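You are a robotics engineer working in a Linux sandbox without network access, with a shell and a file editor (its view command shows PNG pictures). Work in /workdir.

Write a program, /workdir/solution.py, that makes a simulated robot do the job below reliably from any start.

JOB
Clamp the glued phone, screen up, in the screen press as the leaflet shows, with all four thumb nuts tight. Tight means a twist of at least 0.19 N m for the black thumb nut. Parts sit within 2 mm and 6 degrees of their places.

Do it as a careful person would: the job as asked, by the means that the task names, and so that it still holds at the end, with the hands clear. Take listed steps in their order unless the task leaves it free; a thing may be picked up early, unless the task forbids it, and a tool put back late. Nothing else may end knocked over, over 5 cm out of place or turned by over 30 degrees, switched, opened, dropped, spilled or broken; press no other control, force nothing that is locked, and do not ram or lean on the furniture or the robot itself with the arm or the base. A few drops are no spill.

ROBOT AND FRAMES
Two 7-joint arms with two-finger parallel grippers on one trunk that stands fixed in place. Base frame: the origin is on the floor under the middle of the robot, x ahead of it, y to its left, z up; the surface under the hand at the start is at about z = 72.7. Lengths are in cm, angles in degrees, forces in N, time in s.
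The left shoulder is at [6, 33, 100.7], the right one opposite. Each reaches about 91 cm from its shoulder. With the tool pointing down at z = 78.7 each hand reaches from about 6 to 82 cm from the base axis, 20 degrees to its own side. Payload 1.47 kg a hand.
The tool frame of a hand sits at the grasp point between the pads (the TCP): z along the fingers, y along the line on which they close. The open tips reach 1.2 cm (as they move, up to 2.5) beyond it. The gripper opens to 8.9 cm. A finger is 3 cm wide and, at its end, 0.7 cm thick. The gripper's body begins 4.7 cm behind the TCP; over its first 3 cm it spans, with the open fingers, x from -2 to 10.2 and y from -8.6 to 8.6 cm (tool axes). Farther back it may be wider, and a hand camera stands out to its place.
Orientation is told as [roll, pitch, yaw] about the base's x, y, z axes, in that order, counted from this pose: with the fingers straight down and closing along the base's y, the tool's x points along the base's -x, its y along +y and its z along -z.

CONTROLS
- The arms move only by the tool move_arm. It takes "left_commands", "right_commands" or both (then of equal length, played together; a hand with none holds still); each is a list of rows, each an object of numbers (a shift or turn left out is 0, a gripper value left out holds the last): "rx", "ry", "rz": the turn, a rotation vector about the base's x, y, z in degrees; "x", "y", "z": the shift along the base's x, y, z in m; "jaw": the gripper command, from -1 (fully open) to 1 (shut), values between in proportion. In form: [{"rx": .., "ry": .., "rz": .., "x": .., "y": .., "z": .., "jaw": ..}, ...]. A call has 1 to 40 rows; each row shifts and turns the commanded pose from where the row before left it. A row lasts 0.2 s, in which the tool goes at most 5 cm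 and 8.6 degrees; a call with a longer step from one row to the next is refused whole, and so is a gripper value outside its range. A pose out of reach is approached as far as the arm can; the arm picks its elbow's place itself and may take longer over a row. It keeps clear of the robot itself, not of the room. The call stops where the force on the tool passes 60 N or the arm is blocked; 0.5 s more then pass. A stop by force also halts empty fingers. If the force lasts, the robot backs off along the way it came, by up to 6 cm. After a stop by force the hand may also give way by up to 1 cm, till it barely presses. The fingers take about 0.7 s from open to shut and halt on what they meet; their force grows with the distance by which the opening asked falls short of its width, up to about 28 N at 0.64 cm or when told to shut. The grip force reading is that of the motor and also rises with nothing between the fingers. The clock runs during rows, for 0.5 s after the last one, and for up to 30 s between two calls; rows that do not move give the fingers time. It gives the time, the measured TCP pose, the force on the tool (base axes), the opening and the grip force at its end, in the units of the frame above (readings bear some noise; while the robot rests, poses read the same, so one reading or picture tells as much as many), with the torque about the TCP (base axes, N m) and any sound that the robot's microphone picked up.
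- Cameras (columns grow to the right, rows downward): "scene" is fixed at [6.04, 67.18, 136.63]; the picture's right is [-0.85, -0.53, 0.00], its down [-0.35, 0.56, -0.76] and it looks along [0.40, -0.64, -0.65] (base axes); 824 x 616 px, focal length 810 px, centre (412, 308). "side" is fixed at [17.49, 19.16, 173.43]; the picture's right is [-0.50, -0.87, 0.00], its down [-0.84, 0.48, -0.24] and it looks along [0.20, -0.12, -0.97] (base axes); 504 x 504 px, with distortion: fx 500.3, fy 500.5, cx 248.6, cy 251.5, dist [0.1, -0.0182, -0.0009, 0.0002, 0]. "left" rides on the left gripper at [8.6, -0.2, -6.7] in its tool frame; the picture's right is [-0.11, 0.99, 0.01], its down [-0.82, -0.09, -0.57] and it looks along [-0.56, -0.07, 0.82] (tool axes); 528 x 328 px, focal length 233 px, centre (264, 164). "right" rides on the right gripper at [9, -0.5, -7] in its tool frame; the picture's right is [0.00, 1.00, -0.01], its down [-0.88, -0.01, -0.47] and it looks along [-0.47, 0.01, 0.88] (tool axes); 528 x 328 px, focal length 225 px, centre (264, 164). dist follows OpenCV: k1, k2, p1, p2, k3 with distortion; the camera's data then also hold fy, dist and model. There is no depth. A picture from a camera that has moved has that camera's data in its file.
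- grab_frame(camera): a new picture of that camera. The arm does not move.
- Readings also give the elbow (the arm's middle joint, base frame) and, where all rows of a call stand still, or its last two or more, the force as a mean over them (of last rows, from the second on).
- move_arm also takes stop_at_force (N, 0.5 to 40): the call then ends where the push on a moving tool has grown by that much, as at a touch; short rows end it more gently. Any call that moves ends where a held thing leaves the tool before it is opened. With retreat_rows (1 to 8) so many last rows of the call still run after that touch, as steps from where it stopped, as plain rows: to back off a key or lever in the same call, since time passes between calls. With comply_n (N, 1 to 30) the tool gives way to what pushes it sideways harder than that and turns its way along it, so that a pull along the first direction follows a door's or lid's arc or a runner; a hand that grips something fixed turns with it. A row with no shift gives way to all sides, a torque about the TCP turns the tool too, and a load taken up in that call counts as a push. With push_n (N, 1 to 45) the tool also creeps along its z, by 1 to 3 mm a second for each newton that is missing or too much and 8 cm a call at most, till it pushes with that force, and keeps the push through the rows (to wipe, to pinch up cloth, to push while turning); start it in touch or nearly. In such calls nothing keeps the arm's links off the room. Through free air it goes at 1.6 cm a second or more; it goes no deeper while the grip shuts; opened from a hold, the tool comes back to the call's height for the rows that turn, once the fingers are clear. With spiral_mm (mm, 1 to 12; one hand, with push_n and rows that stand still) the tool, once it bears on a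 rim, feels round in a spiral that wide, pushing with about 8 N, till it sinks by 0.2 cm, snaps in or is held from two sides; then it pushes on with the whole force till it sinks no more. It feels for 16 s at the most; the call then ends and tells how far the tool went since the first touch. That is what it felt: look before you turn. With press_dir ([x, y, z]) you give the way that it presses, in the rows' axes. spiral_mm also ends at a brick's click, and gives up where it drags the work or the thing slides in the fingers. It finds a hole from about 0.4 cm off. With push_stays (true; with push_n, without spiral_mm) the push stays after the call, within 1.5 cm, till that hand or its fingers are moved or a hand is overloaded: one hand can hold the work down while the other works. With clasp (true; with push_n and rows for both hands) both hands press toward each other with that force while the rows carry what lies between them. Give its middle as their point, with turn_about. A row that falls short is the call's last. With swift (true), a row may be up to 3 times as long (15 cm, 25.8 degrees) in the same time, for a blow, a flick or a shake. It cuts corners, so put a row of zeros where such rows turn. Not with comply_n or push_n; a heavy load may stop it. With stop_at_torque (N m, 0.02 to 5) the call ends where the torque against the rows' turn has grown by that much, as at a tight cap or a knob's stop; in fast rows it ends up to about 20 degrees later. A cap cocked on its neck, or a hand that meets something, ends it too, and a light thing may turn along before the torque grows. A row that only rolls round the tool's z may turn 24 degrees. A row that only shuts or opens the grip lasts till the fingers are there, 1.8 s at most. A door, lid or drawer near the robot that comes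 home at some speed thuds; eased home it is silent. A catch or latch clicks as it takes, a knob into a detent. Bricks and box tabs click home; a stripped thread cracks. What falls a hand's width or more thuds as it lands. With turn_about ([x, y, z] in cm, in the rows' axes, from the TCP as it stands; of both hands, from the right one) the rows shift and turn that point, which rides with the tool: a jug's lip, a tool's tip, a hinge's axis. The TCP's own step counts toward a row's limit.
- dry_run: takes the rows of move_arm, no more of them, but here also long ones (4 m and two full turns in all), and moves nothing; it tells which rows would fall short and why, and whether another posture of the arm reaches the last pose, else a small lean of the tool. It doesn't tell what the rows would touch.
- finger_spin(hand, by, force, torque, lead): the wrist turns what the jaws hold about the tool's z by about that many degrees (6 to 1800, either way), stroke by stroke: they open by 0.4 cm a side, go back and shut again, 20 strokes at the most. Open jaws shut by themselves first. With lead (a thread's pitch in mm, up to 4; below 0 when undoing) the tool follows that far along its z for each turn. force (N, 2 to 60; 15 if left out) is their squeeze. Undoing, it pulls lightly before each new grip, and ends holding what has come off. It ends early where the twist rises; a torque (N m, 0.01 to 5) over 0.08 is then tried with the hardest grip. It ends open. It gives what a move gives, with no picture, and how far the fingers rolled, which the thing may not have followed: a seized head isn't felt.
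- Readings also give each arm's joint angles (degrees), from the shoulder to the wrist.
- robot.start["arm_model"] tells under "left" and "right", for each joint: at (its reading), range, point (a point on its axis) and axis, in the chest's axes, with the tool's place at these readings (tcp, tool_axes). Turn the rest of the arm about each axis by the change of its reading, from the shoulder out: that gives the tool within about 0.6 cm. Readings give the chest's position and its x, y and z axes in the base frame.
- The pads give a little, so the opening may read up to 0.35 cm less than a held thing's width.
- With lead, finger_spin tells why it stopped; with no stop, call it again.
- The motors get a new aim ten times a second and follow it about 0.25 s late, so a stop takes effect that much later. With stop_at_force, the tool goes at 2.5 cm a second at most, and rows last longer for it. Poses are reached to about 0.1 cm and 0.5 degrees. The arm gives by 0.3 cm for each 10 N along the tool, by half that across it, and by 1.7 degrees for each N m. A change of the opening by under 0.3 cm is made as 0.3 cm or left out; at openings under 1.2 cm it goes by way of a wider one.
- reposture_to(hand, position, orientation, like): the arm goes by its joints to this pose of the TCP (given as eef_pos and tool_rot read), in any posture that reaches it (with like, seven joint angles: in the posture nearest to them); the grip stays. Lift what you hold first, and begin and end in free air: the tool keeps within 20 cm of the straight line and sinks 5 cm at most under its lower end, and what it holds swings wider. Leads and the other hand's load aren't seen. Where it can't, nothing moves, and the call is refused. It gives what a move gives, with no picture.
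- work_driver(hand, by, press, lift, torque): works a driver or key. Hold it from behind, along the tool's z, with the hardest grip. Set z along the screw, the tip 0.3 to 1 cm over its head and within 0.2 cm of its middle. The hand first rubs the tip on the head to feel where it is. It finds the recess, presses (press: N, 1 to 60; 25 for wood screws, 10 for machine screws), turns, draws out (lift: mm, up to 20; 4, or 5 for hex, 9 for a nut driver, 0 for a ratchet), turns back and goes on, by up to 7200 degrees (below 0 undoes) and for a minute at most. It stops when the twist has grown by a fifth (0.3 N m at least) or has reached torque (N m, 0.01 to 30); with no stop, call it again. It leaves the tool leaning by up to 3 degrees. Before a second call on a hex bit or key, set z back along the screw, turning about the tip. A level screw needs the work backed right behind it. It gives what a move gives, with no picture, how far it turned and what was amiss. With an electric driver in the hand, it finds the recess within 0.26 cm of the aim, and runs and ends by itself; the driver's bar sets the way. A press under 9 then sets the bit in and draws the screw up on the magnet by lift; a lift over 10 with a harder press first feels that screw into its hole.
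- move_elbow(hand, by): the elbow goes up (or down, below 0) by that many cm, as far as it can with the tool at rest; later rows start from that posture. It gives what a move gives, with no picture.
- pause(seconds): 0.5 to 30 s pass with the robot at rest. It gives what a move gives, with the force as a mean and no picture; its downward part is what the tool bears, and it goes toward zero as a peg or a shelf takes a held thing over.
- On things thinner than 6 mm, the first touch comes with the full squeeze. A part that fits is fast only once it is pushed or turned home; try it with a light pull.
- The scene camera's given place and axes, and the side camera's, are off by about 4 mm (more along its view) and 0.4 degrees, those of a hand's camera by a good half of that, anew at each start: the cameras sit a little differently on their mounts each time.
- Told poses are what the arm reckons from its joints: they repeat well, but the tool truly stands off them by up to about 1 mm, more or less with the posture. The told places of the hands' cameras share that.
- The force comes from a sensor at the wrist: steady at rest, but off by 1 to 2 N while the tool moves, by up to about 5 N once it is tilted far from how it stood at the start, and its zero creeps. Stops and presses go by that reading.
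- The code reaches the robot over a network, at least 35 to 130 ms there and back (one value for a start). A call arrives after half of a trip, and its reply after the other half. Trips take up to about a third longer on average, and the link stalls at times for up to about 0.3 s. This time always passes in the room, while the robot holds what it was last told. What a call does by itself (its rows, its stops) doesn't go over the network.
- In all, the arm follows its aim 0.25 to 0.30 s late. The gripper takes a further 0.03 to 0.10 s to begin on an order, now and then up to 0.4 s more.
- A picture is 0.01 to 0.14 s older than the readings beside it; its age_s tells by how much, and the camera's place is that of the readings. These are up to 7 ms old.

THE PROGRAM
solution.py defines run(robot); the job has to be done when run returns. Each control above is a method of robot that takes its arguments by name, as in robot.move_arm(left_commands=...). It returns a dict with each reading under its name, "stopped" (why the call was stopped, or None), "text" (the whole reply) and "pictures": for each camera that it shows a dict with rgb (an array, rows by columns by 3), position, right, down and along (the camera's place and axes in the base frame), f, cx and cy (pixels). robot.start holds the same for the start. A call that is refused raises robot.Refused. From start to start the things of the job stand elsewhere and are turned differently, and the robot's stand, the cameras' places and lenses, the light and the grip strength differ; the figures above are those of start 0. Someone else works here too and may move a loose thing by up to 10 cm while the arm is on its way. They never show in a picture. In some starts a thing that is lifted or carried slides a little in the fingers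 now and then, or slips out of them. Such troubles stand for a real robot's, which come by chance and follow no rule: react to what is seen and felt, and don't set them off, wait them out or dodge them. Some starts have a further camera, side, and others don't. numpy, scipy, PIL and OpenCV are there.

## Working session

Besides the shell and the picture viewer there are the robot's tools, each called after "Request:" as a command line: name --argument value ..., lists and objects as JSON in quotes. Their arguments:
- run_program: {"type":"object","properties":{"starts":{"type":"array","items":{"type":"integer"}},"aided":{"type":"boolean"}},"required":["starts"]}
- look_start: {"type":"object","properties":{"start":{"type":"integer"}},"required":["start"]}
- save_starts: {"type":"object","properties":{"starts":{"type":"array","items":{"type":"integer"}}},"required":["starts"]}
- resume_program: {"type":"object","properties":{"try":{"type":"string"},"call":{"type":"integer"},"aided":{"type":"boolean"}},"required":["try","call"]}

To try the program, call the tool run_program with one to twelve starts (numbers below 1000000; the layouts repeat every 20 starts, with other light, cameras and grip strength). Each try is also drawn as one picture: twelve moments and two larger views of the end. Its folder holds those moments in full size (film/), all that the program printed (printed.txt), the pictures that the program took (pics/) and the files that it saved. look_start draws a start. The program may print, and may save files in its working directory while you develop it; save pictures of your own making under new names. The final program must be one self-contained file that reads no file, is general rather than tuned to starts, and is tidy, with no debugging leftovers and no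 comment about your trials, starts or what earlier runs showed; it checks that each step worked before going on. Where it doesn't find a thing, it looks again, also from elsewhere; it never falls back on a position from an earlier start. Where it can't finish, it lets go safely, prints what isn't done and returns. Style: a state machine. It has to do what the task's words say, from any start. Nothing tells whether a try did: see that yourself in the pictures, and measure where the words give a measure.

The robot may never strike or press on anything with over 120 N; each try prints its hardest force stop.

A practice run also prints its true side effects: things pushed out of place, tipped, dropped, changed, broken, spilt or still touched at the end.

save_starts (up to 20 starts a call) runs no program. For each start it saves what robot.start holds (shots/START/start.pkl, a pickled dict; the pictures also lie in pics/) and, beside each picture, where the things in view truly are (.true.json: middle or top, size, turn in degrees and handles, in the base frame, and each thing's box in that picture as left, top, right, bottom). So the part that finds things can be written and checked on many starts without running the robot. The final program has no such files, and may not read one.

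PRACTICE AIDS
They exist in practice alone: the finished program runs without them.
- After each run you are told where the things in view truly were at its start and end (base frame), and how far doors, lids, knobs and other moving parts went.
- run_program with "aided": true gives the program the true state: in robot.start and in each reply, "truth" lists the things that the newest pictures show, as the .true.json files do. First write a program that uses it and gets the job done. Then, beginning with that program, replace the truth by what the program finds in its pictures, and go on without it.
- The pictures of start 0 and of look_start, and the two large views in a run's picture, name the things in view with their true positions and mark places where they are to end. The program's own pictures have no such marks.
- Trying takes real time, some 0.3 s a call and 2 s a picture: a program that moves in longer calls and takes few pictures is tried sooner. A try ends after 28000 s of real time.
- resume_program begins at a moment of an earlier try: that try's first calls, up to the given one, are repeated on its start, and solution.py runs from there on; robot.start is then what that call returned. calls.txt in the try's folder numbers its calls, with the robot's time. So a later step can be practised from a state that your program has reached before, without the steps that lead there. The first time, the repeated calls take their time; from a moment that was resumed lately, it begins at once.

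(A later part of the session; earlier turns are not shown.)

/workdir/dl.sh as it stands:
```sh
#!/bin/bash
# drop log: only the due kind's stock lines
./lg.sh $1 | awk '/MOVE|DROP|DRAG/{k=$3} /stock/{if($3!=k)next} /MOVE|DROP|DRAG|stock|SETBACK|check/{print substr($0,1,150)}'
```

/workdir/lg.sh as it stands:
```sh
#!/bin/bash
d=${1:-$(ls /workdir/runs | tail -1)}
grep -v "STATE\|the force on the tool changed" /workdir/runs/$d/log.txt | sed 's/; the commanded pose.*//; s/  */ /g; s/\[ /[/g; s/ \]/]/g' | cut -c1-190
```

```bash
cd /workdir && cat src/p7_job.py | sed -n 1,420p
```

```text
# ---------------------------------------------------------------- the job

MAX_SETBACKS = 8  # in a row
SEATED, TIGHT, TWIST = 0.14, 0.22, 0.28  # N m: a nut has met its washer; is surely tight; the aim
# The first pictures: how far ahead and aside the hand is, how it leans and how wide it opens.
SURVEY_SHOTS = ((56, 26, 25, FULL_OPEN), (60, 16, 44, 2.5), (58, 8, 30, 1.2), (50, 2, 15, 4.0),
                (46, 16, 10, 6.5))


class State(Enum):
    SURVEY = auto()
    GAUGE = auto()
    CHOOSE = auto()
    SEARCH = auto()
    DRAG = auto()
    PICK = auto()
    SET_ASIDE = auto()
    INSPECT = auto()
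    INSERT = auto()
    PRESS_HOME = auto()
    STRAIGHTEN = auto()
    BED = auto()
    TIGHTEN = auto()
    CHECK = auto()
    RECOVER = auto()
    FINISH = auto()
    END = auto()


class Job:
    """A state machine: each state is the method of its name, which gives the next state."""

    def __init__(self, robot):
        self.robot = robot
        self.state = State.SURVEY
        self.arms = [Arm(robot, "left"), Arm(robot, "right")]
        self.arm = self.arms[0]  # the one at work; the other rests
        self.bench = self.move = None
        self.held = None  # the pose of the part in the hand, in the tool frame
        self.perched = False  # whether a dowel was felt to stand on its hole's rim
        self.slack = []  # the nuts on the studs that are yet to be proved tight
        self.vacated = set()  # kind and seat of the parts that were found gone from their places
        self.setbacks = 0  # since the last step that worked
        self.misses = 0  # grips tried since a part last got anywhere

    def run(self):
        while self.state is not State.END:
            name = self.state.name.lower()
            log("STATE", self.state.name, self.arm.readings.get("t"), time.strftime("%H:%M:%S")); checkpoint(self, self.state)  #DBG
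            try:
                self.state = getattr(self, name)()
            except (Setback, self.robot.Refused, ValueError, LookupError, cv2.error) as trouble:
                print(f"{name}: {str(trouble)[:100]}")
                log("SETBACK", trouble, "" if isinstance(trouble, Setback) else __import__("traceback").format_exc())  #DBG
                self.setbacks += 1
                if self.state is State.FINISH:
                    self.state = State.END
                else:
                    self.state = State.RECOVER if self.setbacks < MAX_SETBACKS else State.FINISH

    # ------------------------------------------------------------ means

    @property
    def offset(self):
        """After a setback, the cameras look from so much farther on."""
        return (0, -4, 4)[self.setbacks % 3]

    def aloft(self, pose):
        """The pose, raised till hand and part pass over the studs."""
        hanging = self.held is not None and (self.move.part.kind == "pad" or self.move.toppling)
        height = 15.0 if hanging else 10.5
        return shifted(Z * max(0, self.bench.kit[2, 3] + height - pose[2, 3])) @ pose

    def gap_to_leaflet(self, tool):
        return gap_to(HAND_BOXES, carry(inverse(tool), self.bench.leaflet))

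    def route(self, arm, start, goal):
        """Poses from the start to above the goal, over the kit and clear of the leaflet."""
        for back in (0, 7, 14):
            stops = [start, self.aloft(start), self.aloft(goal)]
            if back:
                stops[2:2] = [shifted(-X * back) @ stop for stop in stops[1:]]
            poses = [pose for a, b in zip(stops, stops[1:]) for pose in arm.between(a, b)]
            gaps = [self.gap_to_leaflet(pose) for pose in poses]
            if min(gaps) > min(2.0, gaps[0] - 0.1, gaps[-1] - 0.1):
                break
        return poses

    def travel(self, goal, width=None):
        stopped = self.arm.follow(self.route(self.arm, self.arm.pose, goal), width)
        self.arrive(self.aloft(goal), stopped)
        self.arm.tuck_elbow()

    def approach(self, goal, width=None):
        """Go straight to a pose among the things, with nothing to be touched on the way."""
        self.arrive(goal, self.arm.go(goal, width, step=0.4, stop_at_force=5))

    def arrive(self, goal, stopped):
        pose = self.arm.pose
        if stopped or distance(pose, goal) > 0.6 or np.linalg.norm(turn_between(pose, goal)) > 3:
            log("short", place_of(pose), place_of(goal), turn_between(pose, goal), self.arm.read("joint angles"))  #DBG
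            raise Setback(stopped or "the hand fell short")
        self.arm.tare = float(np.clip(self.arm.read("force")[2], 0, 5))

    def rest(self):
        """Lift the hand into free air, and unwind the arm from there."""
        arm = self.arm
        y = arm.side * np.clip(arm.side * arm.pose[1, 3], 8, 30)
        stopped = arm.follow(self.route(arm, arm.pose, tool_pose([48, y, 102], 180)))
        if arm.above(self.bench.kit) < 15:
            raise Setback(stopped or "the hand fell short")
        arm.unwind()

    def use(self, arm):
        """Work with this arm. The one at work rests if it's the other, or its wrist is flipped."""
        if arm is not self.arm or arm.read("joint angles")[5] < 0:
            self.rest()
            self.arm = arm

    def look(self):
        return self.bench.balance(self.arm.look())

    def overview(self, arm):
        """Pictures of this arm's half of the bench, from above."""
        self.use(arm)
        views = []
        for x, y in ((-7, 6), (-10, 30), (8, 26), (8, 4)):
            camera = place_of(self.bench.at(x + self.offset, (y + self.offset) * arm.side, 27))
            camera[1] = arm.side * max(arm.side * camera[1], -12)
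            poses = [tool_pose(camera + X * dx, yaw, lean) @ shifted([-9, 0, 7]) for dx in (0, 4, -4, 8, -8)
                     for lean in (22, 12, 32, 0) for yaw in (180, 180 - 35 * arm.side)]
            pose = next((pose for pose in poses if Planner.strain(arm, pose) < 2.0), None)
            if pose is not None:
                self.travel(pose, FULL_OPEN)
                views.append(self.look())
        return views

    def sight_press(self, view, near, part):
        """Find the press anew behind a part, the most exactly about a place; tells if it's seen."""
        bench = self.bench
        others = bench.loose + [other for other in bench.fitted if other.kind not in UPPER]
        view = view.behind(bench.covers(others) + bench.covers([part], 0.15))
        close, far = (fit(bench.assembly(), bench.base, [view], np.array([0.25, 0.25, 0]) * doubt,
                          (0.15, 0.15, 0.8 * doubt), pivot=place_of(near)) for doubt in (1, 3))
        found = far if far.score > close.score + 0.04 else close
        log("press", carry(found.pose @ inverse(bench.base), place_of(near)) - place_of(near), turn_between(bench.base, found.pose), found.score, round(found.length), "FAR" * (found is far))  #DBG
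        if found.length < 60:  # all but hidden: nothing speaks against its known place
            return True
        if found.score > 0.5:
            spot = carry(inverse(bench.base), place_of(near))
            bench.move_press(level(carry(found.pose, spot), yaw_of(found.pose)) @ shifted(-spot))
        return found.score > 0.5

    def sight_held(self, view):
        """Measure how the part sits in the fingers, where it may have slid."""
        tool, kind = self.arm.pose, self.move.part.kind
        shape, guess = self.bench.shapes[kind], tool @ self.held
        if not self.arm.holding:
            raise Setback(f"the {kind} has left the fingers")
        if kind == "pad":
            return self.sight_pad(view)
        if kind == "mould":  # it gives in the grip
            shape = shape.scaled([1, self.arm.width / (WIDTHS[kind] * self.bench.scale), 1])
        slide = (0.5, 0.04, 0.3), (0.5, 3 if kind in ROUND else 6, 0.7)
        still, slid = (fit(shape, guess, [view], *doubts, kind, 0.005, tool[:3, :3], carry(tool, Z * 2))
                       for doubts in ((0.04, 0.4), slide))
        before, after = (view.project(carry(pose, shape.cloud))[:, 1] for pose in (guess, slid.pose))
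        log("held", *[x for f in (still, slid) for x in ((place_of(f.pose) - place_of(guess)) @ tool[:3, :3], turn_between(guess, f.pose) @ tool[:3, :3], f.score)])  #DBG
        if max(still.score, slid.score) < 0.45 and kind not in ROUND:
            raise Setback(f"the {kind} is not seen in the fingers")
        if slid.score > max(still.score + 0.12, 0.6) and np.abs(after - before).mean() > 1.8:
            log("SLID", np.abs(after - before).mean())  #DBG
            self.held = inverse(tool) @ slid.pose
        elif kind not in ROUND and still.score > 0.6:
            self.held = inverse(tool) @ still.pose

    def sight_pad(self, view):
        """The pad bends: only the hole in its short end tells how far it has slid."""
        guess = self.arm.pose @ self.held
        hole, end = self.bench.pad_end(int(self.held[0, 0] < 0), 1.2)
        drooping = guess @ turned(np.cross(Z, unit(hole)) * 11, hole)
        found = max((fit(end, shifted(Z * rise) @ drooping, [view], (0.4, 0.05, 0.3), (0, 5, 0.3), "pad",
                         axes=guess[:3, :3], pivot=carry(guess, hole + Z * rise)) for rise in (0.2, 0.7)),
                    key=lambda found: found.score)
        slid = (carry(inverse(guess) @ found.pose, hole) - hole)[0]
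        log("pad end", carry(inverse(guess) @ found.pose, hole) - hole, turn_between(guess, found.pose) @ guess[:3, :3], found.score)  #DBG
        if found.score < 0.6:
            raise Setback("the pad is not seen in the fingers")
        if abs(slid) > 0.3:
            self.held = self.held @ shifted(X * slid)

    def sight_hole(self, number):
        """The way from a hole of the pad to its dowel, on which that end of the pad lies."""
        bench, (hole, end) = self.bench, self.bench.pad_end(number, 3.0)
        self.travel(self.arm.pose)
        view = self.look()
        self.sight_press(view, bench.seat("dowel", number), Part("pad", bench.seat("pad", 0)))
        pad = level([*bench.base[:2, 3], bench.entry("pad")], yaw_of(bench.base))
        found = max((fit(end, pad @ shifted(X * along), [view], (0.3, 0.4, 0.03), (2, 3, 2), "pad",
                         axes=pad[:3, :3], pivot=carry(pad, hole + X * along)) for along in spread(-1.5, 1.5, 0.5)),
                    key=lambda found: found.score + bench.match(Part("pad", found.pose), [view]))
        way = (carry(pad, hole) - carry(found.pose, hole)) * [1, 1, 0]
        log("hole", number, -way @ pad[:3, :3], turn_between(pad, found.pose), found.score)  #DBG
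        if found.score < 0.6 or np.linalg.norm(way) > 1.5:
            raise Setback("the pad's hole is not seen near its dowel")
        return way

    def tool_for(self, goal):
        """The tool's pose that brings the held part to a pose."""
        part = self.arm.pose @ self.held
        turn = (swing_between(part[:3, 2], goal[:3, 2]) if self.move.part.kind in ROUND
                else turn_between(part, goal))
        return shifted(place_of(goal) - place_of(part)) @ turned(turn, place_of(part)) @ self.arm.pose

    def line_up(self, goal, height):
        """Bring the held part so high above its goal; gives the tool's pose for the goal."""
        bench, arm = self.bench, self.arm
        on_press = inverse(bench.base) @ goal
        for _ in range(4):
            view = self.look()
            self.sight_held(view)
            if distance(goal, bench.base) < 10:
                if not self.sight_press(view, goal, Part(self.move.part.kind, arm.pose @ self.held)):
                    raise Setback("the press is not where it was seen")
                goal = bench.base @ on_press
            tool = self.tool_for(goal)
            if np.linalg.norm(turn_between(tool, self.move.place)) > 20:
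                raise Setback(f"the {self.move.part.kind} has turned in the fingers")
            above = shifted(Z * height) @ tool
            if distance(above, arm.pose) < 0.4 and np.linalg.norm(turn_between(above, arm.pose)) < 2:
                break
            self.approach(shifted(Z * max(0, arm.above(above) - 1)) @ above)
            self.approach(above)
        return tool

    def hover(self, tool):
        """Each move ends a little off: repeat till the part is exactly over its goal."""
        arm, kind = self.arm, self.move.part.kind
        leeway = [0.6, 0.6, 5 if kind in ROUND else 0.4 if kind == "pad" else 0.15]
        for _ in range(8):
            if (np.abs(turn_between(arm.pose, tool)) < leeway).all():
                break
            self.approach(shifted(Z * 0.3) @ tool @ turned(Z * 1.5))
            self.approach(tool)
        aim = place_of(tool @ self.held)
        for height in (0, 0.25) * 4:
            self.approach(shifted(aim + Z * height - place_of(arm.pose @ self.held)) @ arm.pose)
            if np.linalg.norm((aim - place_of(arm.pose @ self.held))[:2]) < 0.03:
                break

    def drape(self, tool):
        """Lay the pad's long, hanging end beyond its dowel; draw it on with the short end raised."""
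        pad = tool @ self.held
        back = -np.sign(self.held[0, 0]) * pad[:3, 0]
        for out, up, pitch in ((3.2, 5.5, 0), (3.0, 1.4, 0), (2.0, 1.3, 15), (0.3, 1.0, 15), (0.1, 0.6, 0)):
            raised = turned(np.cross(Z, back) * pitch, place_of(pad) - 1.2 * back) @ tool
            self.approach(shifted(back * out + Z * up) @ raised)

    def lower(self, tool, depth):
        """Bring the held part down, from so high over its seat; at a rim, feel for the way in."""
        arm, kind = self.arm, self.move.part.kind
        def note(n): log(n, place_of(arm.pose @ self.held) - place_of(tool @ self.held), turn_between(tool, arm.pose), "depth", depth, arm.read("force"), arm.readings["t"])  #DBG
        rings = dict(mould=[0.08], plate=[0.08], phone=[0.07, 0.14]).get(kind, [])
        for nudge in np.vstack([0 * X] + [compass(6) * radius for radius in rings]):
            if nudge.any():
                arm.shift(Z * 0.5)
            self.hover(shifted(nudge + Z * (depth + 0.3)) @ tool)
            if arm.sink(shifted(Z * (depth - 0.2)) @ tool, 3):
                note("entry")  #DBG
                break
            note("no entry")  #DBG
            arm.picture()  #DBG
        else:
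            arm.bear_down(10, 0.6, spiral_mm=3)
            note("spiral")  #DBG
        enough = dict(pad=0.35, nut=THREAD + 0.3).get(kind, 0.25)
        arm.sink(shifted(Z * (enough - 0.1)) @ tool, 5, comply_n=2)
        note("sunk")  #DBG
        if kind in ("sleeve", "plate", "washer", "nut") and arm.above(tool) > enough - 0.05:
            arm.bear_down(10, 0.6, spiral_mm=2)  # it has caught on a stud
            enough += 0.25
            note("ledge")  #DBG
        if arm.above(tool) > enough:
            arm.picture()  #DBG
            raise Setback(f"the {kind} did not go down")
        down = arm.pose
        strayed = (place_of(down) - place_of(tool)) * [1, 1, 0]
        if kind in ROUND and np.linalg.norm(strayed) > 0.2:  # its stud must keep it from going on
            if not arm.feel(shifted(0.5 * unit(strayed)) @ down, 3, 0.04):
                raise Setback(f"the {kind} went down beside its stud")
            note("tether")  #DBG
            arm.go(down)

    def sound(self, tool, depth):
        """Feel beside the hole how far the dowel sticks out; gives the tool's pose that seats it."""
        arm, goal = self.arm, tool @ self.held
        beside = shifted(1.5 * unit((place_of(self.bench.base) - place_of(goal)) * [1, 1, 0]) + Z * depth) @ tool
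        self.approach(shifted(Z * 0.8) @ beside)
        if not arm.feel(shifted(-Z) @ beside, 3, 0.06):
            raise Setback("the dowel met nothing")
        longer = arm.above(beside)
        log("sound", longer, arm.read("force"))  #DBG
        sight = carry(arm.pose, HAND_BOXES[0, :3]) - carry(arm.pose @ self.held, Z)
        way = sight / sight[2] if abs(longer) > 0.12 else Z  # pictures miss only what lies along this
        self.held = inverse(arm.pose) @ shifted(-way * longer) @ arm.pose @ self.held
        arm.shift(Z * 0.4)
        return self.tool_for(goal)

    def work_in(self, tool, depth):
        """Start the dowel in its hole, and bring it as far down as the fingers can."""
        arm, tool = self.arm, self.sound(tool, depth)
        def note(n, *a): log(n, place_of(arm.pose @ self.held) - place_of(tool @ self.held) - Z * depth, turn_between(tool, arm.pose), arm.read("force"), *a)  #DBG
        self.hover(shifted(Z * (depth + 0.3)) @ tool)
        arm.sink(shifted(Z * (depth - 0.2)) @ tool, 3)
        note("first", depth)  #DBG
        for search in ({}, dict(spiral_mm=6 if self.setbacks else 3)):
            arm.bear_down(9, 0.6 if search else 2.0, **search)
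            note("spiral" if search else "entry")  #DBG
            self.twist(tool)
            if arm.above(tool) < depth - 0.2:
                return
        raise Setback("the dowel did not find its hole")

    def twist(self, tool):
        """Turn a dowel that binds, under a light push: at some turn it slides home."""
        arm, axis = self.arm, place_of(self.arm.pose @ self.held)
        planner = Planner(self.bench, self.arms, "dowel")
        angles = planner.swivel(arm, shifted(-Z * arm.above(self.move.place)) @ arm.pose, axis)
        angle = 0
        for aim in angles:
            if arm.above(tool) < 0.12:
                break
            shares = spread(0, 1, NOTCH / abs(aim - angle))[1:]
            arm.bear_down(7, 1.0, [turned(Z * (aim - angle) * share, axis) @ arm.pose for share in shares])
            angle = aim
            log("turn", place_of(arm.pose @ self.held) - place_of(tool @ self.held), turn_between(tool, arm.pose), arm.read("force"), aim, len(angles))  #DBG

    def touches(self, point, arms=None):
        return Planner(self.bench, arms or self.arms, "dowel").touches(point, self.arm)

    def touch(self, ways, force):
        """Feel for a point with shut fingertips; gives how far above it they met something."""
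        arm, tool = cheapest(ways)
        self.use(arm)
        if distance(arm.pose, tool) > 4 or arm.width > 0.2:
            self.travel(tool)
            arm.set_width(0)
        self.approach(shifted(Z * 1.3) @ tool)
        if not arm.feel(shifted(-Z * 1.3) @ tool, force, 0.08):
            raise Setback("the fingertips met nothing")
        log("touch", arm.name, place_of(arm.pose) - place_of(tool), tool_yaw(tool), np.degrees(np.arcsin(tool[2, 0])))  #DBG
        return arm.above(tool)

    def reach_down(self, tool, kind):
        """Lower the open fingers round a part; gives the pose that suits it, by feel if it lies flat."""
        arm, width = self.arm, self.move.grip.width
        tips = carry(tool, corners_of(finger_boxes(width)))
        flat = kind in ROUND and (tips[:, 2] - self.bench.ground(tips)).min() < SKIN + 0.15
        self.approach(withdrawn(tool, 2.5), width + PLAY)
        met = arm.feel(shifted(Z * 0.3 * flat) @ tool, 4, 0.25)
        if flat and not met:
            arm.feel(shifted(-Z * 0.25) @ tool, 3, 0.06)
        log("down", place_of(arm.pose) - place_of(tool), flat)  #DBG
        if distance(arm.pose, tool) > 0.35:
            raise Setback(f"something is in the way of the fingers at the {kind}")
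        if flat:
            tool = shifted(Z * arm.above(tool)) @ tool
            arm.shift(Z * 0.1)
        return tool

    def release(self):
        self.arm.set_width(self.arm.gripped[1] + 0.65)
        self.held = None

    def put_down(self, tool):
        """Lower the held part till it rests, at about this pose of the tool, and let go."""
        self.arm.feel(shifted(Z * 0.5) @ tool, 5, 0.4)
        self.arm.feel(shifted(-Z * 0.5) @ tool, 3, 0.06)
        log("put down", place_of(self.arm.pose) - place_of(tool))  #DBG
        self.release()

    def rise(self):
        """Draw the hand straight up; tells whether it came free."""
        return not self.arm.feel(self.aloft(self.arm.pose), 12, 0.5)

    def empty_hand(self):
        """Put a held part back, or leave it where it sticks, and get the hand clear."""
        arm, move = self.arm, self.move
        if self.held is not None and arm.holding and self.rise():
            arm.follow(self.route(arm, arm.pose, move.pick))
            if not arm.lost:
                self.put_down(shifted(-Z * arm.above(move.pick)) @ arm.pose)
        else:
            arm.set_width(arm.width + 1.0)
        self.held = None
        self.rise()

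    def sweep(self, angle, axis, fast, then=(), **options):
        """Turn the hand clockwise round a stud, and go on; gives why it was stopped, or None."""
        start = self.arm.pose
        if fast and start[2, 2] < -0.999:  # a mere roll may go in long steps
            poses = [start @ turned(Z * angle * s) for s in spread(0, 1, 22.6 / (abs(angle) + 0.1))]
        else:
            poses = [shifted(-Z * PITCH * angle * s / 360) @ turned(-Z * angle * s, axis) @ start
                     for s in spread(0, 1, 7.6 / (abs(angle) + 0.1))]
        return self.arm.follow(poses[1:] + list(then), **options)

    def wring(self, axis, zero):
        """Turn the gripped nut bit by bit, up to the full twist; gives the most that it bore."""
        arm, start, twists = self.arm, self.arm.pose, [0.0]
        while twists[-1] < TWIST and turn_between(arm.pose, start)[2] < 44 and len(twists) < 25:
            arm.follow([turned(-Z * np.clip(25 * (TWIST - twists[-1]), 2, 5), axis) @ arm.pose])
            twists.append(arm.twist_about(axis) - zero)
            if "crack" in arm.readings["text"]: log("CRACK")  #DBG
        log("wring", turn_between(start, arm.pose)[2], np.array(twists[1:]), arm.read("force"))  #DBG
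        return max(twists)

    def shows(self, part, height=0.0, leeway=0.25):
        """Whether a picture, from here or else from aside, shows a part so high over its seat."""
        bench, kind, start = self.bench, part.kind, self.arm.pose
```

```bash
cd /workdir && cat src/p7_job.py | sed -n 420,780p
```

```text
        bench, kind, start = self.bench, part.kind, self.arm.pose
        if np.linalg.norm((start - part.pose)[:2, 3]) > 4:
            arm, start = cheapest(self.touches(place_of(part.pose) + 5 * Z))
            self.use(arm)
        for way in (0 * X, -4 * X + 3 * Y, -4 * X - 3 * Y):
            self.travel(shifted(way) @ start)
            if kind not in ROUND:
                self.arm.set_width(FULL_OPEN)
            view = self.look()
            if not self.sight_press(view, part.pose, part):
                continue
            seat = shifted(Z * height) @ bench.seat(kind, part.seat)
            doubt = dict(nut=(0.03, 0.03, 0.3), pad=(0.4, 0.3, 0)).get(kind, (0.2, 0.2, 0))
            found = fit(bench.shapes[kind], seat, [view], doubt, 1.0, kind)
            log("check", kind, place_of(found.pose) - place_of(seat), turn_between(seat, found.pose), found.score, self.arm.readings["t"])  #DBG
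            if found.score > (0.78 if kind == "pad" else 0.62) and distance(found.pose, seat) < leeway:
                return True
        return False

    # ------------------------------------------------------------ states

    def survey(self):
        """Calibrate the cameras, and find the kit, the leaflet and the table."""
        for arm in self.arms:
            arm.unwind()
        views = []
        for arm in self.arms:
            shots = []
            for x, y, lean, width in SURVEY_SHOTS:
                arm.go(tool_pose([x + self.offset, y * arm.side, 103], 180, lean), width)
                shots.append((arm.picture(), arm.pose, arm.width))
            arm.go(arm.home)
            arm.unwind()
            arm.calibrate(shots)
            views += [arm.view_of(*shot) for shot in shots]
        bench = Bench.find(views)
        ahead = views[1::len(SURVEY_SHOTS)] + views[2::len(SURVEY_SHOTS)]
        if bench is None or not bench.find_leaflet(ahead):
            raise Setback("the press or its leaflet is not to be seen")
        log("bench", place_of(bench.kit), yaw_of(bench.kit), bench.scale)  #DBG
        bench.find_table(views)
        self.bench = bench
        return State.GAUGE

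    def gauge(self):
        """Each hand feels how high the press is and sees it from close by; then they agree."""
        bench, fits = self.bench, {}
        for arm in self.arms:
            ways = [way for way in self.touches(place_of(bench.at(-2, 3.5 * arm.side, 0)), [arm]) if way[0] < 6]
            if not ways:
                continue
            kit, views = shifted(Z * self.touch(ways, 3)) @ bench.kit, []
            for way in ([0, 0, 7], [-2, 0, 5]):
                self.travel(shifted(way) @ arm.pose)
                arm.set_width(FULL_OPEN)
                views.append(self.look())
            fits[arm] = fit(bench.press, kit, views, (0.3, 0.3, 0), (0.2, 0.2, 0.5), stretch=0.02, pivot=place_of(kit))
            log("gauge", arm.name, place_of(fits[arm].pose), yaw_of(fits[arm].pose), fits[arm].scale, fits[arm].score)  #DBG
        if min((found.score for found in fits.values()), default=0) < 0.6:
            raise Setback("the press is not where it was seen")
        *place, yaw, scale = np.mean([[*place_of(found.pose), yaw_of(found.pose), found.scale]
                                      for found in fits.values()], axis=0)
        for arm, found in fits.items():
            arm.offset = arm.offset + place - place_of(found.pose)
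        bench.kit = bench.base = level(place, yaw)
        bench.set_scale(bench.scale * scale)
        bench.gauged = True
        return State.SEARCH

    def search(self):
        """Look over the whole bench."""
        arms = sorted(self.arms, key=lambda arm: arm is not self.arm)
        views = [view for arm in arms for view in self.overview(arm)]
        self.bench.find_press(views)
        self.bench.take_stock(views)
        return State.CHOOSE

    def choose(self):
        """Decide which part goes next, with which hand and grip."""
        kind = self.bench.due
        if self.slack or kind is None:
            return State.TIGHTEN if self.slack else State.FINISH
        planner = Planner(self.bench, self.arms, kind)
        parts = [part for part in self.bench.loose if part.kind == kind]
        for part in parts:
            if self.bench.seat_of(part) is not None and not self.perched:
                self.move = Move(part, seat=self.bench.seat_of(part))
                return State.PRESS_HOME if kind == "dowel" else State.CHECK
        chance = np.random.default_rng(self.setbacks)  # after setbacks, other ways get their turn

        def rank(move):
            return move.cost + 0.3 * (move.arm is not self.arm) + chance.uniform(0, 2 * max(self.setbacks - 1, 0))

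        for relays in np.roll(range(3), -(self.misses // 3)):  # a grip that keeps failing is left
            moves = [move for part in parts for move in planner.moves(part, relays)]
            for move in sorted(moves, key=rank)[:8]:
                self.use(move.arm)
                poses = (self.route(move.arm, move.arm.pose, move.pick) + [move.pick] * 3
                         + self.route(move.arm, move.pick, move.place) + [move.place])
                if move.arm.can_follow(poses):
                    self.move = move
                    log("MOVE", kind, move.arm.name, move.cost, "relays", relays, self.bench.middle(move.part), "yaw/lean", np.array([tool_yaw(move.pick) % 360, np.degrees(np.arcsin(move.pick[2, 0])), tool_yaw(move.place) % 360, np.degrees(np.arcsin(move.place[2, 0]))]).round(), "seat", move.seat, "LEANING" * move.leaning, "TOPPLING" * bool(move.toppling))  #DBG
                    return State.PICK
        if parts and 1 < self.setbacks < MAX_SETBACKS - 1:
            return State.DRAG
        raise Setback(f"no {kind} is within reach" if parts else f"no {kind} is to be seen")

    def drag(self):
        """Slide a part that leaves no room for a grip into the open, under shut fingertips."""
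        bench, kind = self.bench, self.bench.due
        planner = Planner(bench, self.arms, kind)
        for part in bench.loose:
            if part.kind == kind and (ways := list(planner.ways_out(part))):
                way, = cheapest(ways)
                if touches := self.touches(bench.purchase(part, way)):
                    break
        else:
            raise Setback(f"no {kind} is within reach")
        way = way + unit(way) * (kind == "mould")  # the fingertips first slip up to its tab
        log("DRAG", kind, way)  #DBG
        bench.doubted.append(part)
        if abs(self.touch(touches, 3)) > 0.5:
            raise Setback(f"the {kind} is not where it was seen")
        poses = [shifted(way * share) @ self.arm.pose for share in spread(0, 1, 0.05)]
        self.arm.bear_down(4, 0.4, poses, comply_n=8)
        log("DRAG", kind, "end", place_of(self.arm.pose) - place_of(poses[0]), self.arm.read("force"))  #DBG
        self.arm.shift(Z * 3)
        self.setbacks += 1
        return State.RECOVER

    def pick(self):
        """Measure the part from close by, grip it and lift it."""
        arm, bench, move = self.arm, self.bench, self.move
        part, grasp, (pose, width) = move.part, move.grip.tool, move.target
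        part.pose = part.pose @ inverse(pose) @ move.pick @ inverse(grasp)  # of its like poses, the grip's
        self.perched, self.misses = False, self.misses + 1
        bench.doubted.append(part)
        for share in (1, 0.5, 0):  # a hand that is to lean back looks from as upright as it can
            upright = turned(Y * share * max(0, -tool_lean(move.pick)))
            lookout = withdrawn(move.pick, 3) @ upright
            if tool_lean(move.pick) > -3 or arm.can_follow(self.route(arm, arm.pose, lookout) + [lookout]):
                break
        self.travel(lookout, min(width + 3, FULL_OPEN))
        views = []
        for doubt, height in ((2.0, 3.0), (0.7, None)):
            views.append(self.look())
            seen = bench.measure(part, bench.blind(part.kind, views), doubt)
            latest = bench.measure(seen, bench.blind(part.kind, views[-1:]), 0.3)
            log("seen", bench.middle(seen) - bench.middle(part), tilt_of(seen.pose), np.array(seen.detail), bench.middle(latest) - bench.middle(seen), latest.quality)  #DBG
            if latest.quality < dict(phone=0.65, pad=0.5, washer=0.3).get(part.kind, 0.4):
                raise Setback(f"the {part.kind} is not where it was seen")
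            part.pose = seen.pose
            pose, width = move.target
            if height:
                self.approach(withdrawn(pose @ grasp, height) @ upright)
        tool = self.reach_down(pose @ grasp, part.kind)
        if not arm.grip(width, SQUEEZES.get(part.kind)):
            raise Setback(f"the fingers did not get the {part.kind}")
        log("grip", arm.width - width, arm.read("grip_force"), arm.read("force"))  #DBG
        move.pick = arm.pose
        miss = inverse(arm.pose) @ tool  # across the pads, the grip has made up for it
        self.held = (shifted(place_of(miss) * [1, 0, 1]) @ turned(Y * turn_between(np.eye(4), miss))
                     @ inverse(grasp))
        bench.loose.remove(part)
        bench.doubted.remove(part)
        if arm.shift(Z * 1.5, 0.4) or not arm.holding:
            raise Setback(f"the {part.kind} did not come up")
        return State.SET_ASIDE if move.seat is None else State.INSPECT

    def set_aside(self):
        """Put the part down where it can be taken with another grip or hand."""
        move, kind = self.move, self.move.part.kind
        self.travel(move.place)
        self.put_down(move.place if move.leaning or move.toppling else self.line_up(move.goal, 1.2))
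        self.bench.loose.append(Part(kind, self.bench.settled(kind, move.goal)[0]))
        self.arm.go(withdrawn(self.arm.pose, 3), step=0.6)
        self.misses = 0
        return State.RECOVER if move.toppling else State.CHOOSE

    def inspect(self):
        """Look past the held part whether those that it will cover are still in their places."""
        arm, bench, move, kind = self.arm, self.bench, self.move, self.move.part.kind
        verdicts = {part: [] for part in bench.fitted
                    if part.kind == BENEATH.get(kind) and (part.kind, part.seat) not in self.vacated
                    and (kind != "nut" or part.seat == move.seat)}
        over = self.aloft(move.place)
        lookouts = [over @ shifted(Y * aside * (5 if kind in ROUND else 10)) for aside in (1, -1)]
        for lookout in sorted([over, *map(self.aloft, lookouts)], key=lambda pose: distance(pose, arm.pose)):
            if all(map(any, verdicts.values())):
                break
            if lookout is not over and (self.gap_to_leaflet(lookout) < 2
                                        or not arm.can_follow(self.route(arm, arm.pose, lookout))):
                log("no lookout", self.gap_to_leaflet(lookout))  #DBG
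                continue
            self.travel(lookout)
            view, held = self.look(), Part(kind, arm.pose @ self.held)
            if self.sight_press(view, move.goal, held):
                for part in verdicts:
                    verdicts[part].append(bench.presence(part, view.behind(bench.covers([held], 0.15))))
        for part, seen in verdicts.items():
            if False in seen and not any(seen):
                bench.fitted.remove(part)
                self.vacated.add((part.kind, part.seat))
                raise Setback(f"the {part.kind} is gone from its place")
        return State.INSERT

    def insert(self):
        """Carry the part to its seat, lower it there and let go."""
        move, kind = self.move, self.move.part.kind
        self.travel(move.place)
        depth = self.bench.entry(kind) - move.goal[2, 3]
        tool = self.line_up(move.goal, depth + (5.5 if kind == "pad" else 0.8))
        if kind == "pad":
            self.drape(shifted(Z * depth) @ tool)
        (self.work_in if kind == "dowel" else self.lower)(tool, depth)
        self.release()
        self.arm.shift(Z * 3, 1.0)
        return dict(dowel=State.PRESS_HOME, pad=State.BED).get(kind, State.CHECK)

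    def press_home(self):
        """Feel that a dowel is down in its hole; else press till it is."""
        bench, number = self.bench, self.move.seat
        if distance(self.arm.pose, seat := bench.seat("dowel", number)) < 10:
            self.sight_press(self.look(), seat, Part("dowel", seat))  # it may have been dragged
        ways = self.touches(bench.dowel_top(number))
        height, pressed = self.touch(ways, 4), False
        self.perched = height > HOLE_DEPTH - 0.2
        for enough, force in (0.1, 25), (0.12, 45), (0.2, 45):
            if height < enough or self.perched:
                break
            self.arm.bear_down(force, 5, comply_n=1)
            self.arm.bear_down(1, 2.5, comply_n=1)
            self.arm.shift(Z * 1.2)
            height, pressed = self.touch(ways, 4), True
        if abs(height) > 0.22:
            raise Setback("the dowel is not home")
        return State.STRAIGHTEN if pressed else State.CHECK

    def straighten(self):
        """A tight dowel keeps any lean that it got: pinch it upright from two directions."""
        bench, seat = self.bench, self.move.seat
        dowel = Part("dowel", bench.seat("dowel", seat))
        arm, *tools = Planner(bench, self.arms, "dowel").pinches(dowel, self.arm)
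        self.use(arm)
        for grasp in inverse(dowel.pose) @ tools:
            self.travel(dowel.pose @ grasp, WIDTHS["dowel"] + PLAY)
            self.approach(shifted(Z * 3) @ dowel.pose @ grasp)
            self.sight_press(self.look(), dowel.pose, dowel)
            self.approach(bench.seat("dowel", seat) @ grasp)
            if not arm.grip(WIDTHS["dowel"] * bench.scale):
                raise Setback("the dowel is not in its hole")
            log("pinch", round(tool_yaw(arm.pose)), arm.width, arm.read("force"))  #DBG
            self.release()
            arm.shift(Z * 3, 1.0)
        arm.picture()  #DBG
        return State.CHECK

    def bed(self):
        """Feel that both dowels come through the pad; slide an end that lies on one till it drops."""
        for number in range(len(HOLES)):
            for _ in range(5):
                if self.touch(self.touches(self.bench.dowel_top(number)), 4) < 0.3:
                    break
                way = self.sight_hole(number)
                self.touch(self.touches(self.bench.dowel_top(number)), 4)
                self.arm.bear_down(4, 1.0, [shifted(way * share) @ self.arm.pose for share in spread(0, 1, 0.12)])
                self.arm.shift(Z * 1.2)
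            else:
                raise Setback("the pad does not drop over a dowel")
        return State.CHECK

    def check(self):
        """Count the part as fitted if it is seen in its place; a dowel has been felt there."""
        bench, move = self.bench, self.move
        kind = move.part.kind
        part = Part(kind, bench.seat(kind, move.seat), seat=move.seat)
        if not (kind == "dowel" or (self.shows(part, THREAD, 0.5) if kind == "nut" else self.shows(part))):
            raise Setback(f"the {kind} is not seen in its place")
        bench.fitted.append(part)
        bench.move_press(bench.base)
        if kind == "nut":  # after the last one, the others are tried once more
            nuts = [other for other in bench.fitted if other.kind == kind]
            self.slack = [part] if bench.due else nuts[::-1]
        self.setbacks = self.misses = 0
        return State.CHOOSE

    def tighten(self):
        """Run a nut down stroke by stroke, till it stands against the full twist."""
        nut, width = self.slack[0], WIDTHS["nut"] * self.bench.scale
        for arm, stroke in Planner(self.bench, self.arms, "nut").strokes(nut, self.arm):
            self.use(arm)
            if arm.can_follow(self.route(arm, arm.pose, stroke[0]) + stroke):
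                break
        else:
            raise Setback("a nut is out of reach")
        self.travel(stroke[0], width + PLAY)
        self.approach(stroke[0])
        angle, seated, passes = NOTCH * (len(stroke) - 1), nut.snug, 0
        drift = np.zeros(3)  # where the stud is felt to be, from where it was seen
        for _ in range(6 + int(1.6 * 360 * THREAD / PITCH / angle)):
            axis = place_of(nut.pose) + drift
            zero, push = arm.twist_about(axis), -arm.read("force")
            if not arm.grip(width):
                self.slack.remove(nut)
                self.bench.fitted.remove(nut)
                raise Setback("the nut is not on its stud")
            push += arm.read("force")
            if seated:
                twist = self.wring(axis, zero)
                seated, passes = twist > SEATED, passes + (twist >= TIGHT)
                if twist >= TWIST or passes == 2:  # else the pads slip before that
                    break
            else:
                nut.run += PITCH * angle / 360
                seated = bool(self.sweep(angle, axis, nut.run < 0.96 * THREAD, stop_at_torque=SEATED))
                log("stroke", place_of(arm.pose) - place_of(stroke[-1]), round(tool_yaw(arm.pose) % 360), push, arm.read("force"), drift[:2], arm.readings["t"])  #DBG
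            push += arm.read("force")
            self.release()
            drift = np.clip(drift + GIVE * (push - arm.read("force")) / 2 * [1, 1, 0], -0.2, 0.2)
            back = NOTCH * np.argmin([np.linalg.norm(turn_between(arm.pose, tool)) for tool in stroke])
            start = shifted(drift) @ stroke[0]
            self.arrive(start, self.sweep(-back, axis, True, [start]))
        else:
            raise Setback("the nut does not get tight")
        self.release()
        arm.shift(Z * 2, 1.0)
        if not (nut.snug or self.shows(nut)):
            raise Setback("the nut is not down on its washer")
        nut.snug = True
        self.slack.remove(nut)
        self.setbacks = 0
        return State.CHOOSE

    def recover(self):
        """Try once more with a part that is still held; else empty the hand and look again."""
        if self.bench is None:
            return State.SURVEY
        if (self.held is not None and self.move.seat is not None and self.setbacks % 2
                and self.move.part.kind == self.bench.due and self.arm.holding and self.rise()):
            return State.INSERT
        self.empty_hand()
        self.rest()
        return State.SEARCH if self.bench.gauged else State.SURVEY

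    def finish(self):
        """Tell what is left undone, and take the hands away."""
        if self.bench is None:
            print("Not done: the press was not found, so nothing is fitted.")
            return State.END
        undone = [f"{len(seats)} x {kind} to fit" for kind in ORDER if (seats := self.bench.free_seats(kind))]
        undone += [f"{len(self.slack)} x nut to prove tight"] * bool(self.slack)
        print(f"Not done: {', '.join(undone)}." if undone else "The phone is clamped.")
        self.empty_hand()
        self.rest()
        return State.END


def run(robot):
    robot = Counted(robot)  #DBG
    if RESUME: return resume(robot)  #DBG
    Job(robot).run()
```

```bash
cd /workdir && ./dl.sh 073_start325 | head -90; ls runs/073_start325/*.png runs/073_start325/*.jpg 2>/dev/null | head
```

```text
[72] MOVE dowel right 0.04 relays 0 [50.05 -7.8 74.1] yaw/lean [212. 0. 227. 0.] seat 1 
[109] MOVE dowel right 25.094 relays 1 [73.68 -16.87 72.45] yaw/lean [347. -28. 167. 62.] seat None 
[135] MOVE dowel right 0.955 relays 0 [53.01 -12.34 75.4] yaw/lean [197. 0. 227. 0.] seat 0 
[163] MOVE mould right 0.536 relays 0 [65.39 -4.95 73.89] yaw/lean [163. -1. 167. 0.] seat 0 
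[177] SETBACK the mould is not seen in the fingers 
[180] SETBACK the mould is not seen in the fingers 
[207] stock mould
[207] stock mould [77.55 -14.82 76.53] t32 q0.82
[210] MOVE mould right 1.235 relays 0 [77.55 -14.82 76.53] yaw/lean [172. 32. 170. 0.] seat 0 
[294] check mould [-0.05 0.11 0.] [0.13 0.4 0.01] 0.891 553.2
[295] MOVE phone right 2.27 relays 0 [64.03 4.59 73.95] yaw/lean [1. 0. 170. 0.] seat 0 
[328] check phone [-0.16 -0.01 0.] [0.03 0.42 -0.2] 0.932 609.2
[328] SETBACK no pad is to be seen 
[351] MOVE pad left 3.26 relays 0 [63. 13.86 73.85] yaw/lean [170. 10. 170. 10.] seat 0 
[373] SETBACK stopped in row 4 (left hand): the held thing left the tool
[396] stock pad [57.81 -15.35 75.6] t0 q0.80
[397] MOVE pad right 1.298 relays 0 [57.81 -15.35 75.6] yaw/lean [169. 0. 170. 0.] seat 0 
[441] check pad [0.01 0.09 0.] [-0.65 0.27 0.] 0.906 822.2
[442] MOVE sleeve right 3.241 relays 0 [51.31 4.94 73.73] yaw/lean [227. 0. 260. 0.] seat 3 
[467] check sleeve [0.02 -0.07 0.] [0.66 -0.46 -0.] 0.821 868.1
[468] MOVE sleeve right 5.056 relays 0 [50.34 20.92 72.99] yaw/lean [227. 10. 260. 10.] seat 1 
[493] check sleeve [0.03 -0.07 0.] [0.63 -0.72 -0.] 0.857 911.0
[493] SETBACK no sleeve is to be seen 
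[515] stock sleeve
[515] stock sleeve
[515] SETBACK no sleeve is to be seen 
[538] stock sleeve
[538] stock sleeve
[538] SETBACK no sleeve is to be seen 
[561] stock sleeve
[561] stock sleeve
[561] SETBACK no sleeve is to be seen 
[583] stock sleeve
[583] stock sleeve
[583] SETBACK no sleeve is to be seen 
[606] stock sleeve
[606] stock sleeve
[606] SETBACK no sleeve is to be seen 
[629] stock sleeve
[629] stock sleeve
[629] SETBACK no sleeve is to be seen 
[652] stock sleeve
[652] stock sleeve
[652] SETBACK no sleeve is to be seen 
runs/073_start325/film.png
```

```bash
cd /workdir && ./lg.sh 073_start325 | awk -F'[][]' '$2>=50 && $2<=400' | grep -v "touch\|turn \|press \[" | cut -c1-150 | grep -v "stock \(nut\|washer\|plate\|phone\|dowel\)" | head -100
```

```text
[50] gauge right [60.35 -16.27 74.12] -13.127 0.991 0.917
[59] unwind right 0 [48.01 -21.89 102.] [6.79 -32.18 130.41]
[62] tuck left 26 14 0.041
[69] again [0.05 0.06 0.] -0.025 0.885 0
[69] stock mould [65.39 -4.95 73.89] t2 q0.76
[69] stock pad [67.97 12.19 73.85] t0 q0.90
[69] stock sleeve [54.75 4.07 73.73] t0 q0.95 [50.34 20.92 72.99] t0 q0.89 [47.69 12.31 72.99] t0 q0.89 [41.33 -14.86 72.99] t0 q0.81
[70] unwind left 0 [48.02 7.96 101.92] [11.69 30.1 129.81]
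[72] MOVE dowel right 0.04 relays 0 [50.05 -7.8 74.1] yaw/lean [212. 0. 227. 0.] seat 1 
[74] seen [-0.09 -0.04 0.] 0.0 [0.93 0.83] [-0. -0. 0.] 0.857
[76] seen [0.01 -0. 0.] 0.0 [0.93 0.79] [0.01 -0. 0.] 0.879
[78] down [-0.01 0.07 -0.01] False
[79] grip -0.011 27.8 [0.3 0.4 -0.1]
[82] held [-0.02 0.03 -0.] [-0.08 -0.13 -0.] 0.894 [-0.11 0.01 0.07] [-0.04 -0.91 -0.] 0.922
[85] held [-0.02 0.03 -0.01] [-0.06 -0.08 -0.] 0.801 [-0.11 0.01 0.06] [-0.03 -0.43 -0.01] 0.881
[87] sound 0.008 [0.3 0.5 0.3]
[97] first [0.06 0.06 -0.11] [-0.22 0.21 0.] [-0.9 -0.1 2.3] 0.868
[98] entry [0.07 0.06 -0.12] [-0.29 0.27 0.] [-3.8 -1.5 8.7]
[109] MOVE dowel right 25.094 relays 1 [73.68 -16.87 72.45] yaw/lean [347. -28. 167. 62.] seat None 
[112] tuck right 35 18 0.046
[113] seen [-0.18 -0.06 -0.02] 90.0 [0.71 0.72] [-0. 0.01 -0.02] 0.533
[115] seen [-0.05 0.01 -0.05] 90.0 [0.63 0.72] [0. 0.01 -0.01] 0.534
[118] down [0.03 -0.03 0.27] True
[120] grip -0.011 27.9 [1.5 0.1 0.1]
[124] tuck right 35 6 0.071
[125] held [0.06 0.01 0.04] [0.02 -0.14 0.08] 0.677 [0.19 0. 0.09] [0.04 0.55 0.18] 0.865
[125] SLID 3.377
[128] held [0.02 -0.01 0.01] [0.03 0.02 0.03] 0.866 [0.05 -0. 0.04] [-0.02 1.06 -0.06] 0.867
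[130] put down [-0.02 -0.02 0.33]
[133] unwind right 0 [48.07 -11.68 102.02] [26.03 -27.52 121.99]
[135] MOVE dowel right 0.955 relays 0 [53.01 -12.34 75.4] yaw/lean [197. 0. 227. 0.] seat 0 
[137] seen [-0.04 -0.28 0.] 0.0 [0.99 0.78] [-0. 0. 0.] 0.976
[139] seen [-0. 0.02 0.] 0.0 [0.99 0.78] [0. 0.01 0.] 0.989
[141] down [0.01 -0.08 -0.] False
[142] grip -0.011 27.5 [0.2 0.9 -0.2]
[145] tuck right 21 14 0.085
[146] held [-0.01 0.04 0.01] [0.01 -0.09 0.] 0.879 [-0.14 0.02 0.13] [0.02 -0.01 -0.01] 0.905
[149] held [-0.03 0.01 -0.02] [0.07 -0.03 0.] 0.886 [-0.14 0.03 0.06] [-0.02 0.02 -0.02] 0.785
[151] sound -0.02 [0.4 0.8 0.2]
[154] first [0.05 0.02 -0.85] [-0.06 -0.21 0.] [-0.4 0.2 3.1] 0.868
[155] entry [0.06 0.02 -0.85] [-0.06 -0.21 0.] [-2.8 -0.3 8.9]
[163] MOVE mould right 0.536 relays 0 [65.39 -4.95 73.89] yaw/lean [163. -1. 167. 0.] seat 0 
[165] seen [-0.14 -0.11 -0.09] 0.0 [0.94 0.88] [-0. -0. 0.] 0.892
[167] seen [-0.01 0.03 0.] 0.0 [0.91 0.88] [-0.03 0.02 0.] 0.799
[169] down [0. -0.01 0.02] False
[170] stop: stopped in row 1 (right hand): the held thing left the tool
[171] grip -0.46 0.0 [0.1 0.6 -0.7]
[175] presence dowel 1 0.942 0.141 34 0.0
[175] presence dowel 0 0.898 0.185 42 0.0
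[177] held [-0.01 0.01 -0.05] [-0.11 0.12 0.41] 0.273 [0.04 0. -0.12] [-0.25 0.36 0.51] 0.289
[177] SETBACK the mould is not seen in the fingers 
[180] held [0.01 0.06 0.04] [-0.08 -0.07 -0.07] 0.323 [-0.03 0.05 0.09] [0. -0.09 -0.1] 0.319
[180] SETBACK the mould is not seen in the fingers 
[184] put down [0.05 -0.01 -0.54]
[187] unwind right 0 [48.02 -8.02 101.93] [11.61 -29.91 129.78]
[197] unwind right 0 [48.02 -26.62 102.07] [5.99 -32.49 130.51]
[200] tuck left 23 4 0.111
[207] again [0.24 0.13 0.] -0.727 0.734 0
[207] stock mould
[207] stock mould [77.55 -14.82 76.53] t32 q0.82
[207] stock pad
[207] stock sleeve [51.33 4.91 73.73] t0 q0.93 [50.34 20.89 72.99] t0 q0.77
[208] unwind left 0 [48.04 8.05 101.97] [11.4 29.8 129.81]
[210] MOVE mould right 1.235 relays 0 [77.55 -14.82 76.53] yaw/lean [172. 32. 170. 0.] seat 0 
[212] seen [-0.04 -0.11 0.12] 32.26 [0.92 0.86] [-0. -0. 0.] 0.861
[214] seen [0. -0.03 0.03] 32.35 [0.94 0.86] [-0.01 -0.02 0.01] 0.905
[216] down [-0.02 0.01 -0.05] False
[218] grip -0.34 6.0 [-0.4 0.8 -0.4]
[221] presence dowel 1 0.0 0.0 0 0.0
[221] presence dowel 0 0.961 0.007 3 0.0
[224] presence dowel 1 0.999 0.039 35 0.0
[224] presence dowel 0 0.887 0.039 49 0.0
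[226] held [-0.06 -0.01 -0.01] [0.5 -0.97 -0.08] 0.863 [-0.11 -0.01 0.04] [0.6 -0.99 -0.1] 0.859
[229] held [-0. 0.04 0.02] [-0.08 0.11 -0.06] 0.851 [-0.03 0.04 0.05] [-0.08 0.12 -0.06] 0.849
[234] no entry [0.01 -0.01 1.7] [-0.16 -0.42 0.01] depth 1.647 [-0.2 0.2 2.1] 473.7
[240] no entry [0.17 0. 1.7] [-0.17 -0.52 0.01] depth 1.647 [-0.2 -0.1 2.5] 481.2
[245] no entry [0.19 0.02 1.7] [-0.17 -0.52 0.01] depth 1.647 [-0.3 0. 2.6] 487.6
[254] no entry [0. 0.06 1.69] [-0.17 -0.52 0.01] depth 1.647 [-0.3 -0.2 2.7] 498.9
[265] no entry [-0.04 -0.02 1.7] [-0.17 -0.52 0.01] depth 1.647 [-0.6 -0.3 2.7] 512.6
[276] no entry [-0.01 -0.07 1.72] [-0.17 -0.52 0.01] depth 1.647 [-0.5 0. 2.9] 526.2
[287] no entry [0.1 -0.05 1.7] [-0.17 -0.52 0.01] depth 1.647 [-0.4 -0.2 1.8] 539.9
[289] stop: stopped in row 3 (right hand): it sank and bears again, or is held from two sides
[289] spiral [0.22 0.11 0.06] [0.19 -0.17 -0.58] depth 1.647 [0. -1.2 0.3] 547.6
[289] sunk [0.22 0.11 0.06] [0.19 -0.17 -0.58] depth 1.647 [0. -1.2 0.3] 547.6
[294] check mould [-0.05 0.11 0.] [0.13 0.4 0.01] 0.891 553.2
[295] MOVE phone right 2.27 relays 0 [64.03 4.59 73.95] yaw/lean [1. 0. 170. 0.] seat 0 
[297] tuck right 47 20 0.073
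[298] seen [-0.34 -0.11 0.] 0.0 [0.93 0.89] [0. 0. 0.] 0.856
[300] seen [-0.02 0.01 0.] 0.0 [0.96 0.9] [0.03 -0. -0.] 0.958
[302] down [-0.01 -0.05 -0.05] False
[303] grip 0.059 23.4 [-0.5 -0.3 -0.6]
[307] presence mould 0 0.893 0.141 440 0.0
[309] held [-0.03 0.01 -0.05] [0.09 -0.01 -0.06] 0.967 [-0.01 0.01 -0.08] [0.12 -0.03 -0.06] 0.965
[312] held [0.03 0.02 0.01] [0.17 0.05 -0.08] 0.956 [0.05 0.03 -0.02] [0.19 0.05 -0.08] 0.957
[323] entry [-0.04 -0.03 0.06] [-0.05 -0.03 0.03] depth 0.283 [-1.6 -0.8 3.6] 603.2
[323] sunk [-0.04 -0.03 0.06] [-0.05 -0.03 0.03] depth 0.283 [-1.6 -0.8 3.6] 603.2
[328] check phone [-0.16 -0.01 0.] [0.03 0.42 -0.2] 0.932 609.2
[328] SETBACK no pad is to be seen 
[331] unwind right 0 [47.96 -15.36 102.13] [8.99 -32.21 130.29]
[341] unwind right 0 [48. -17.24 102.03] [7.69 -30.8 130.31]
```

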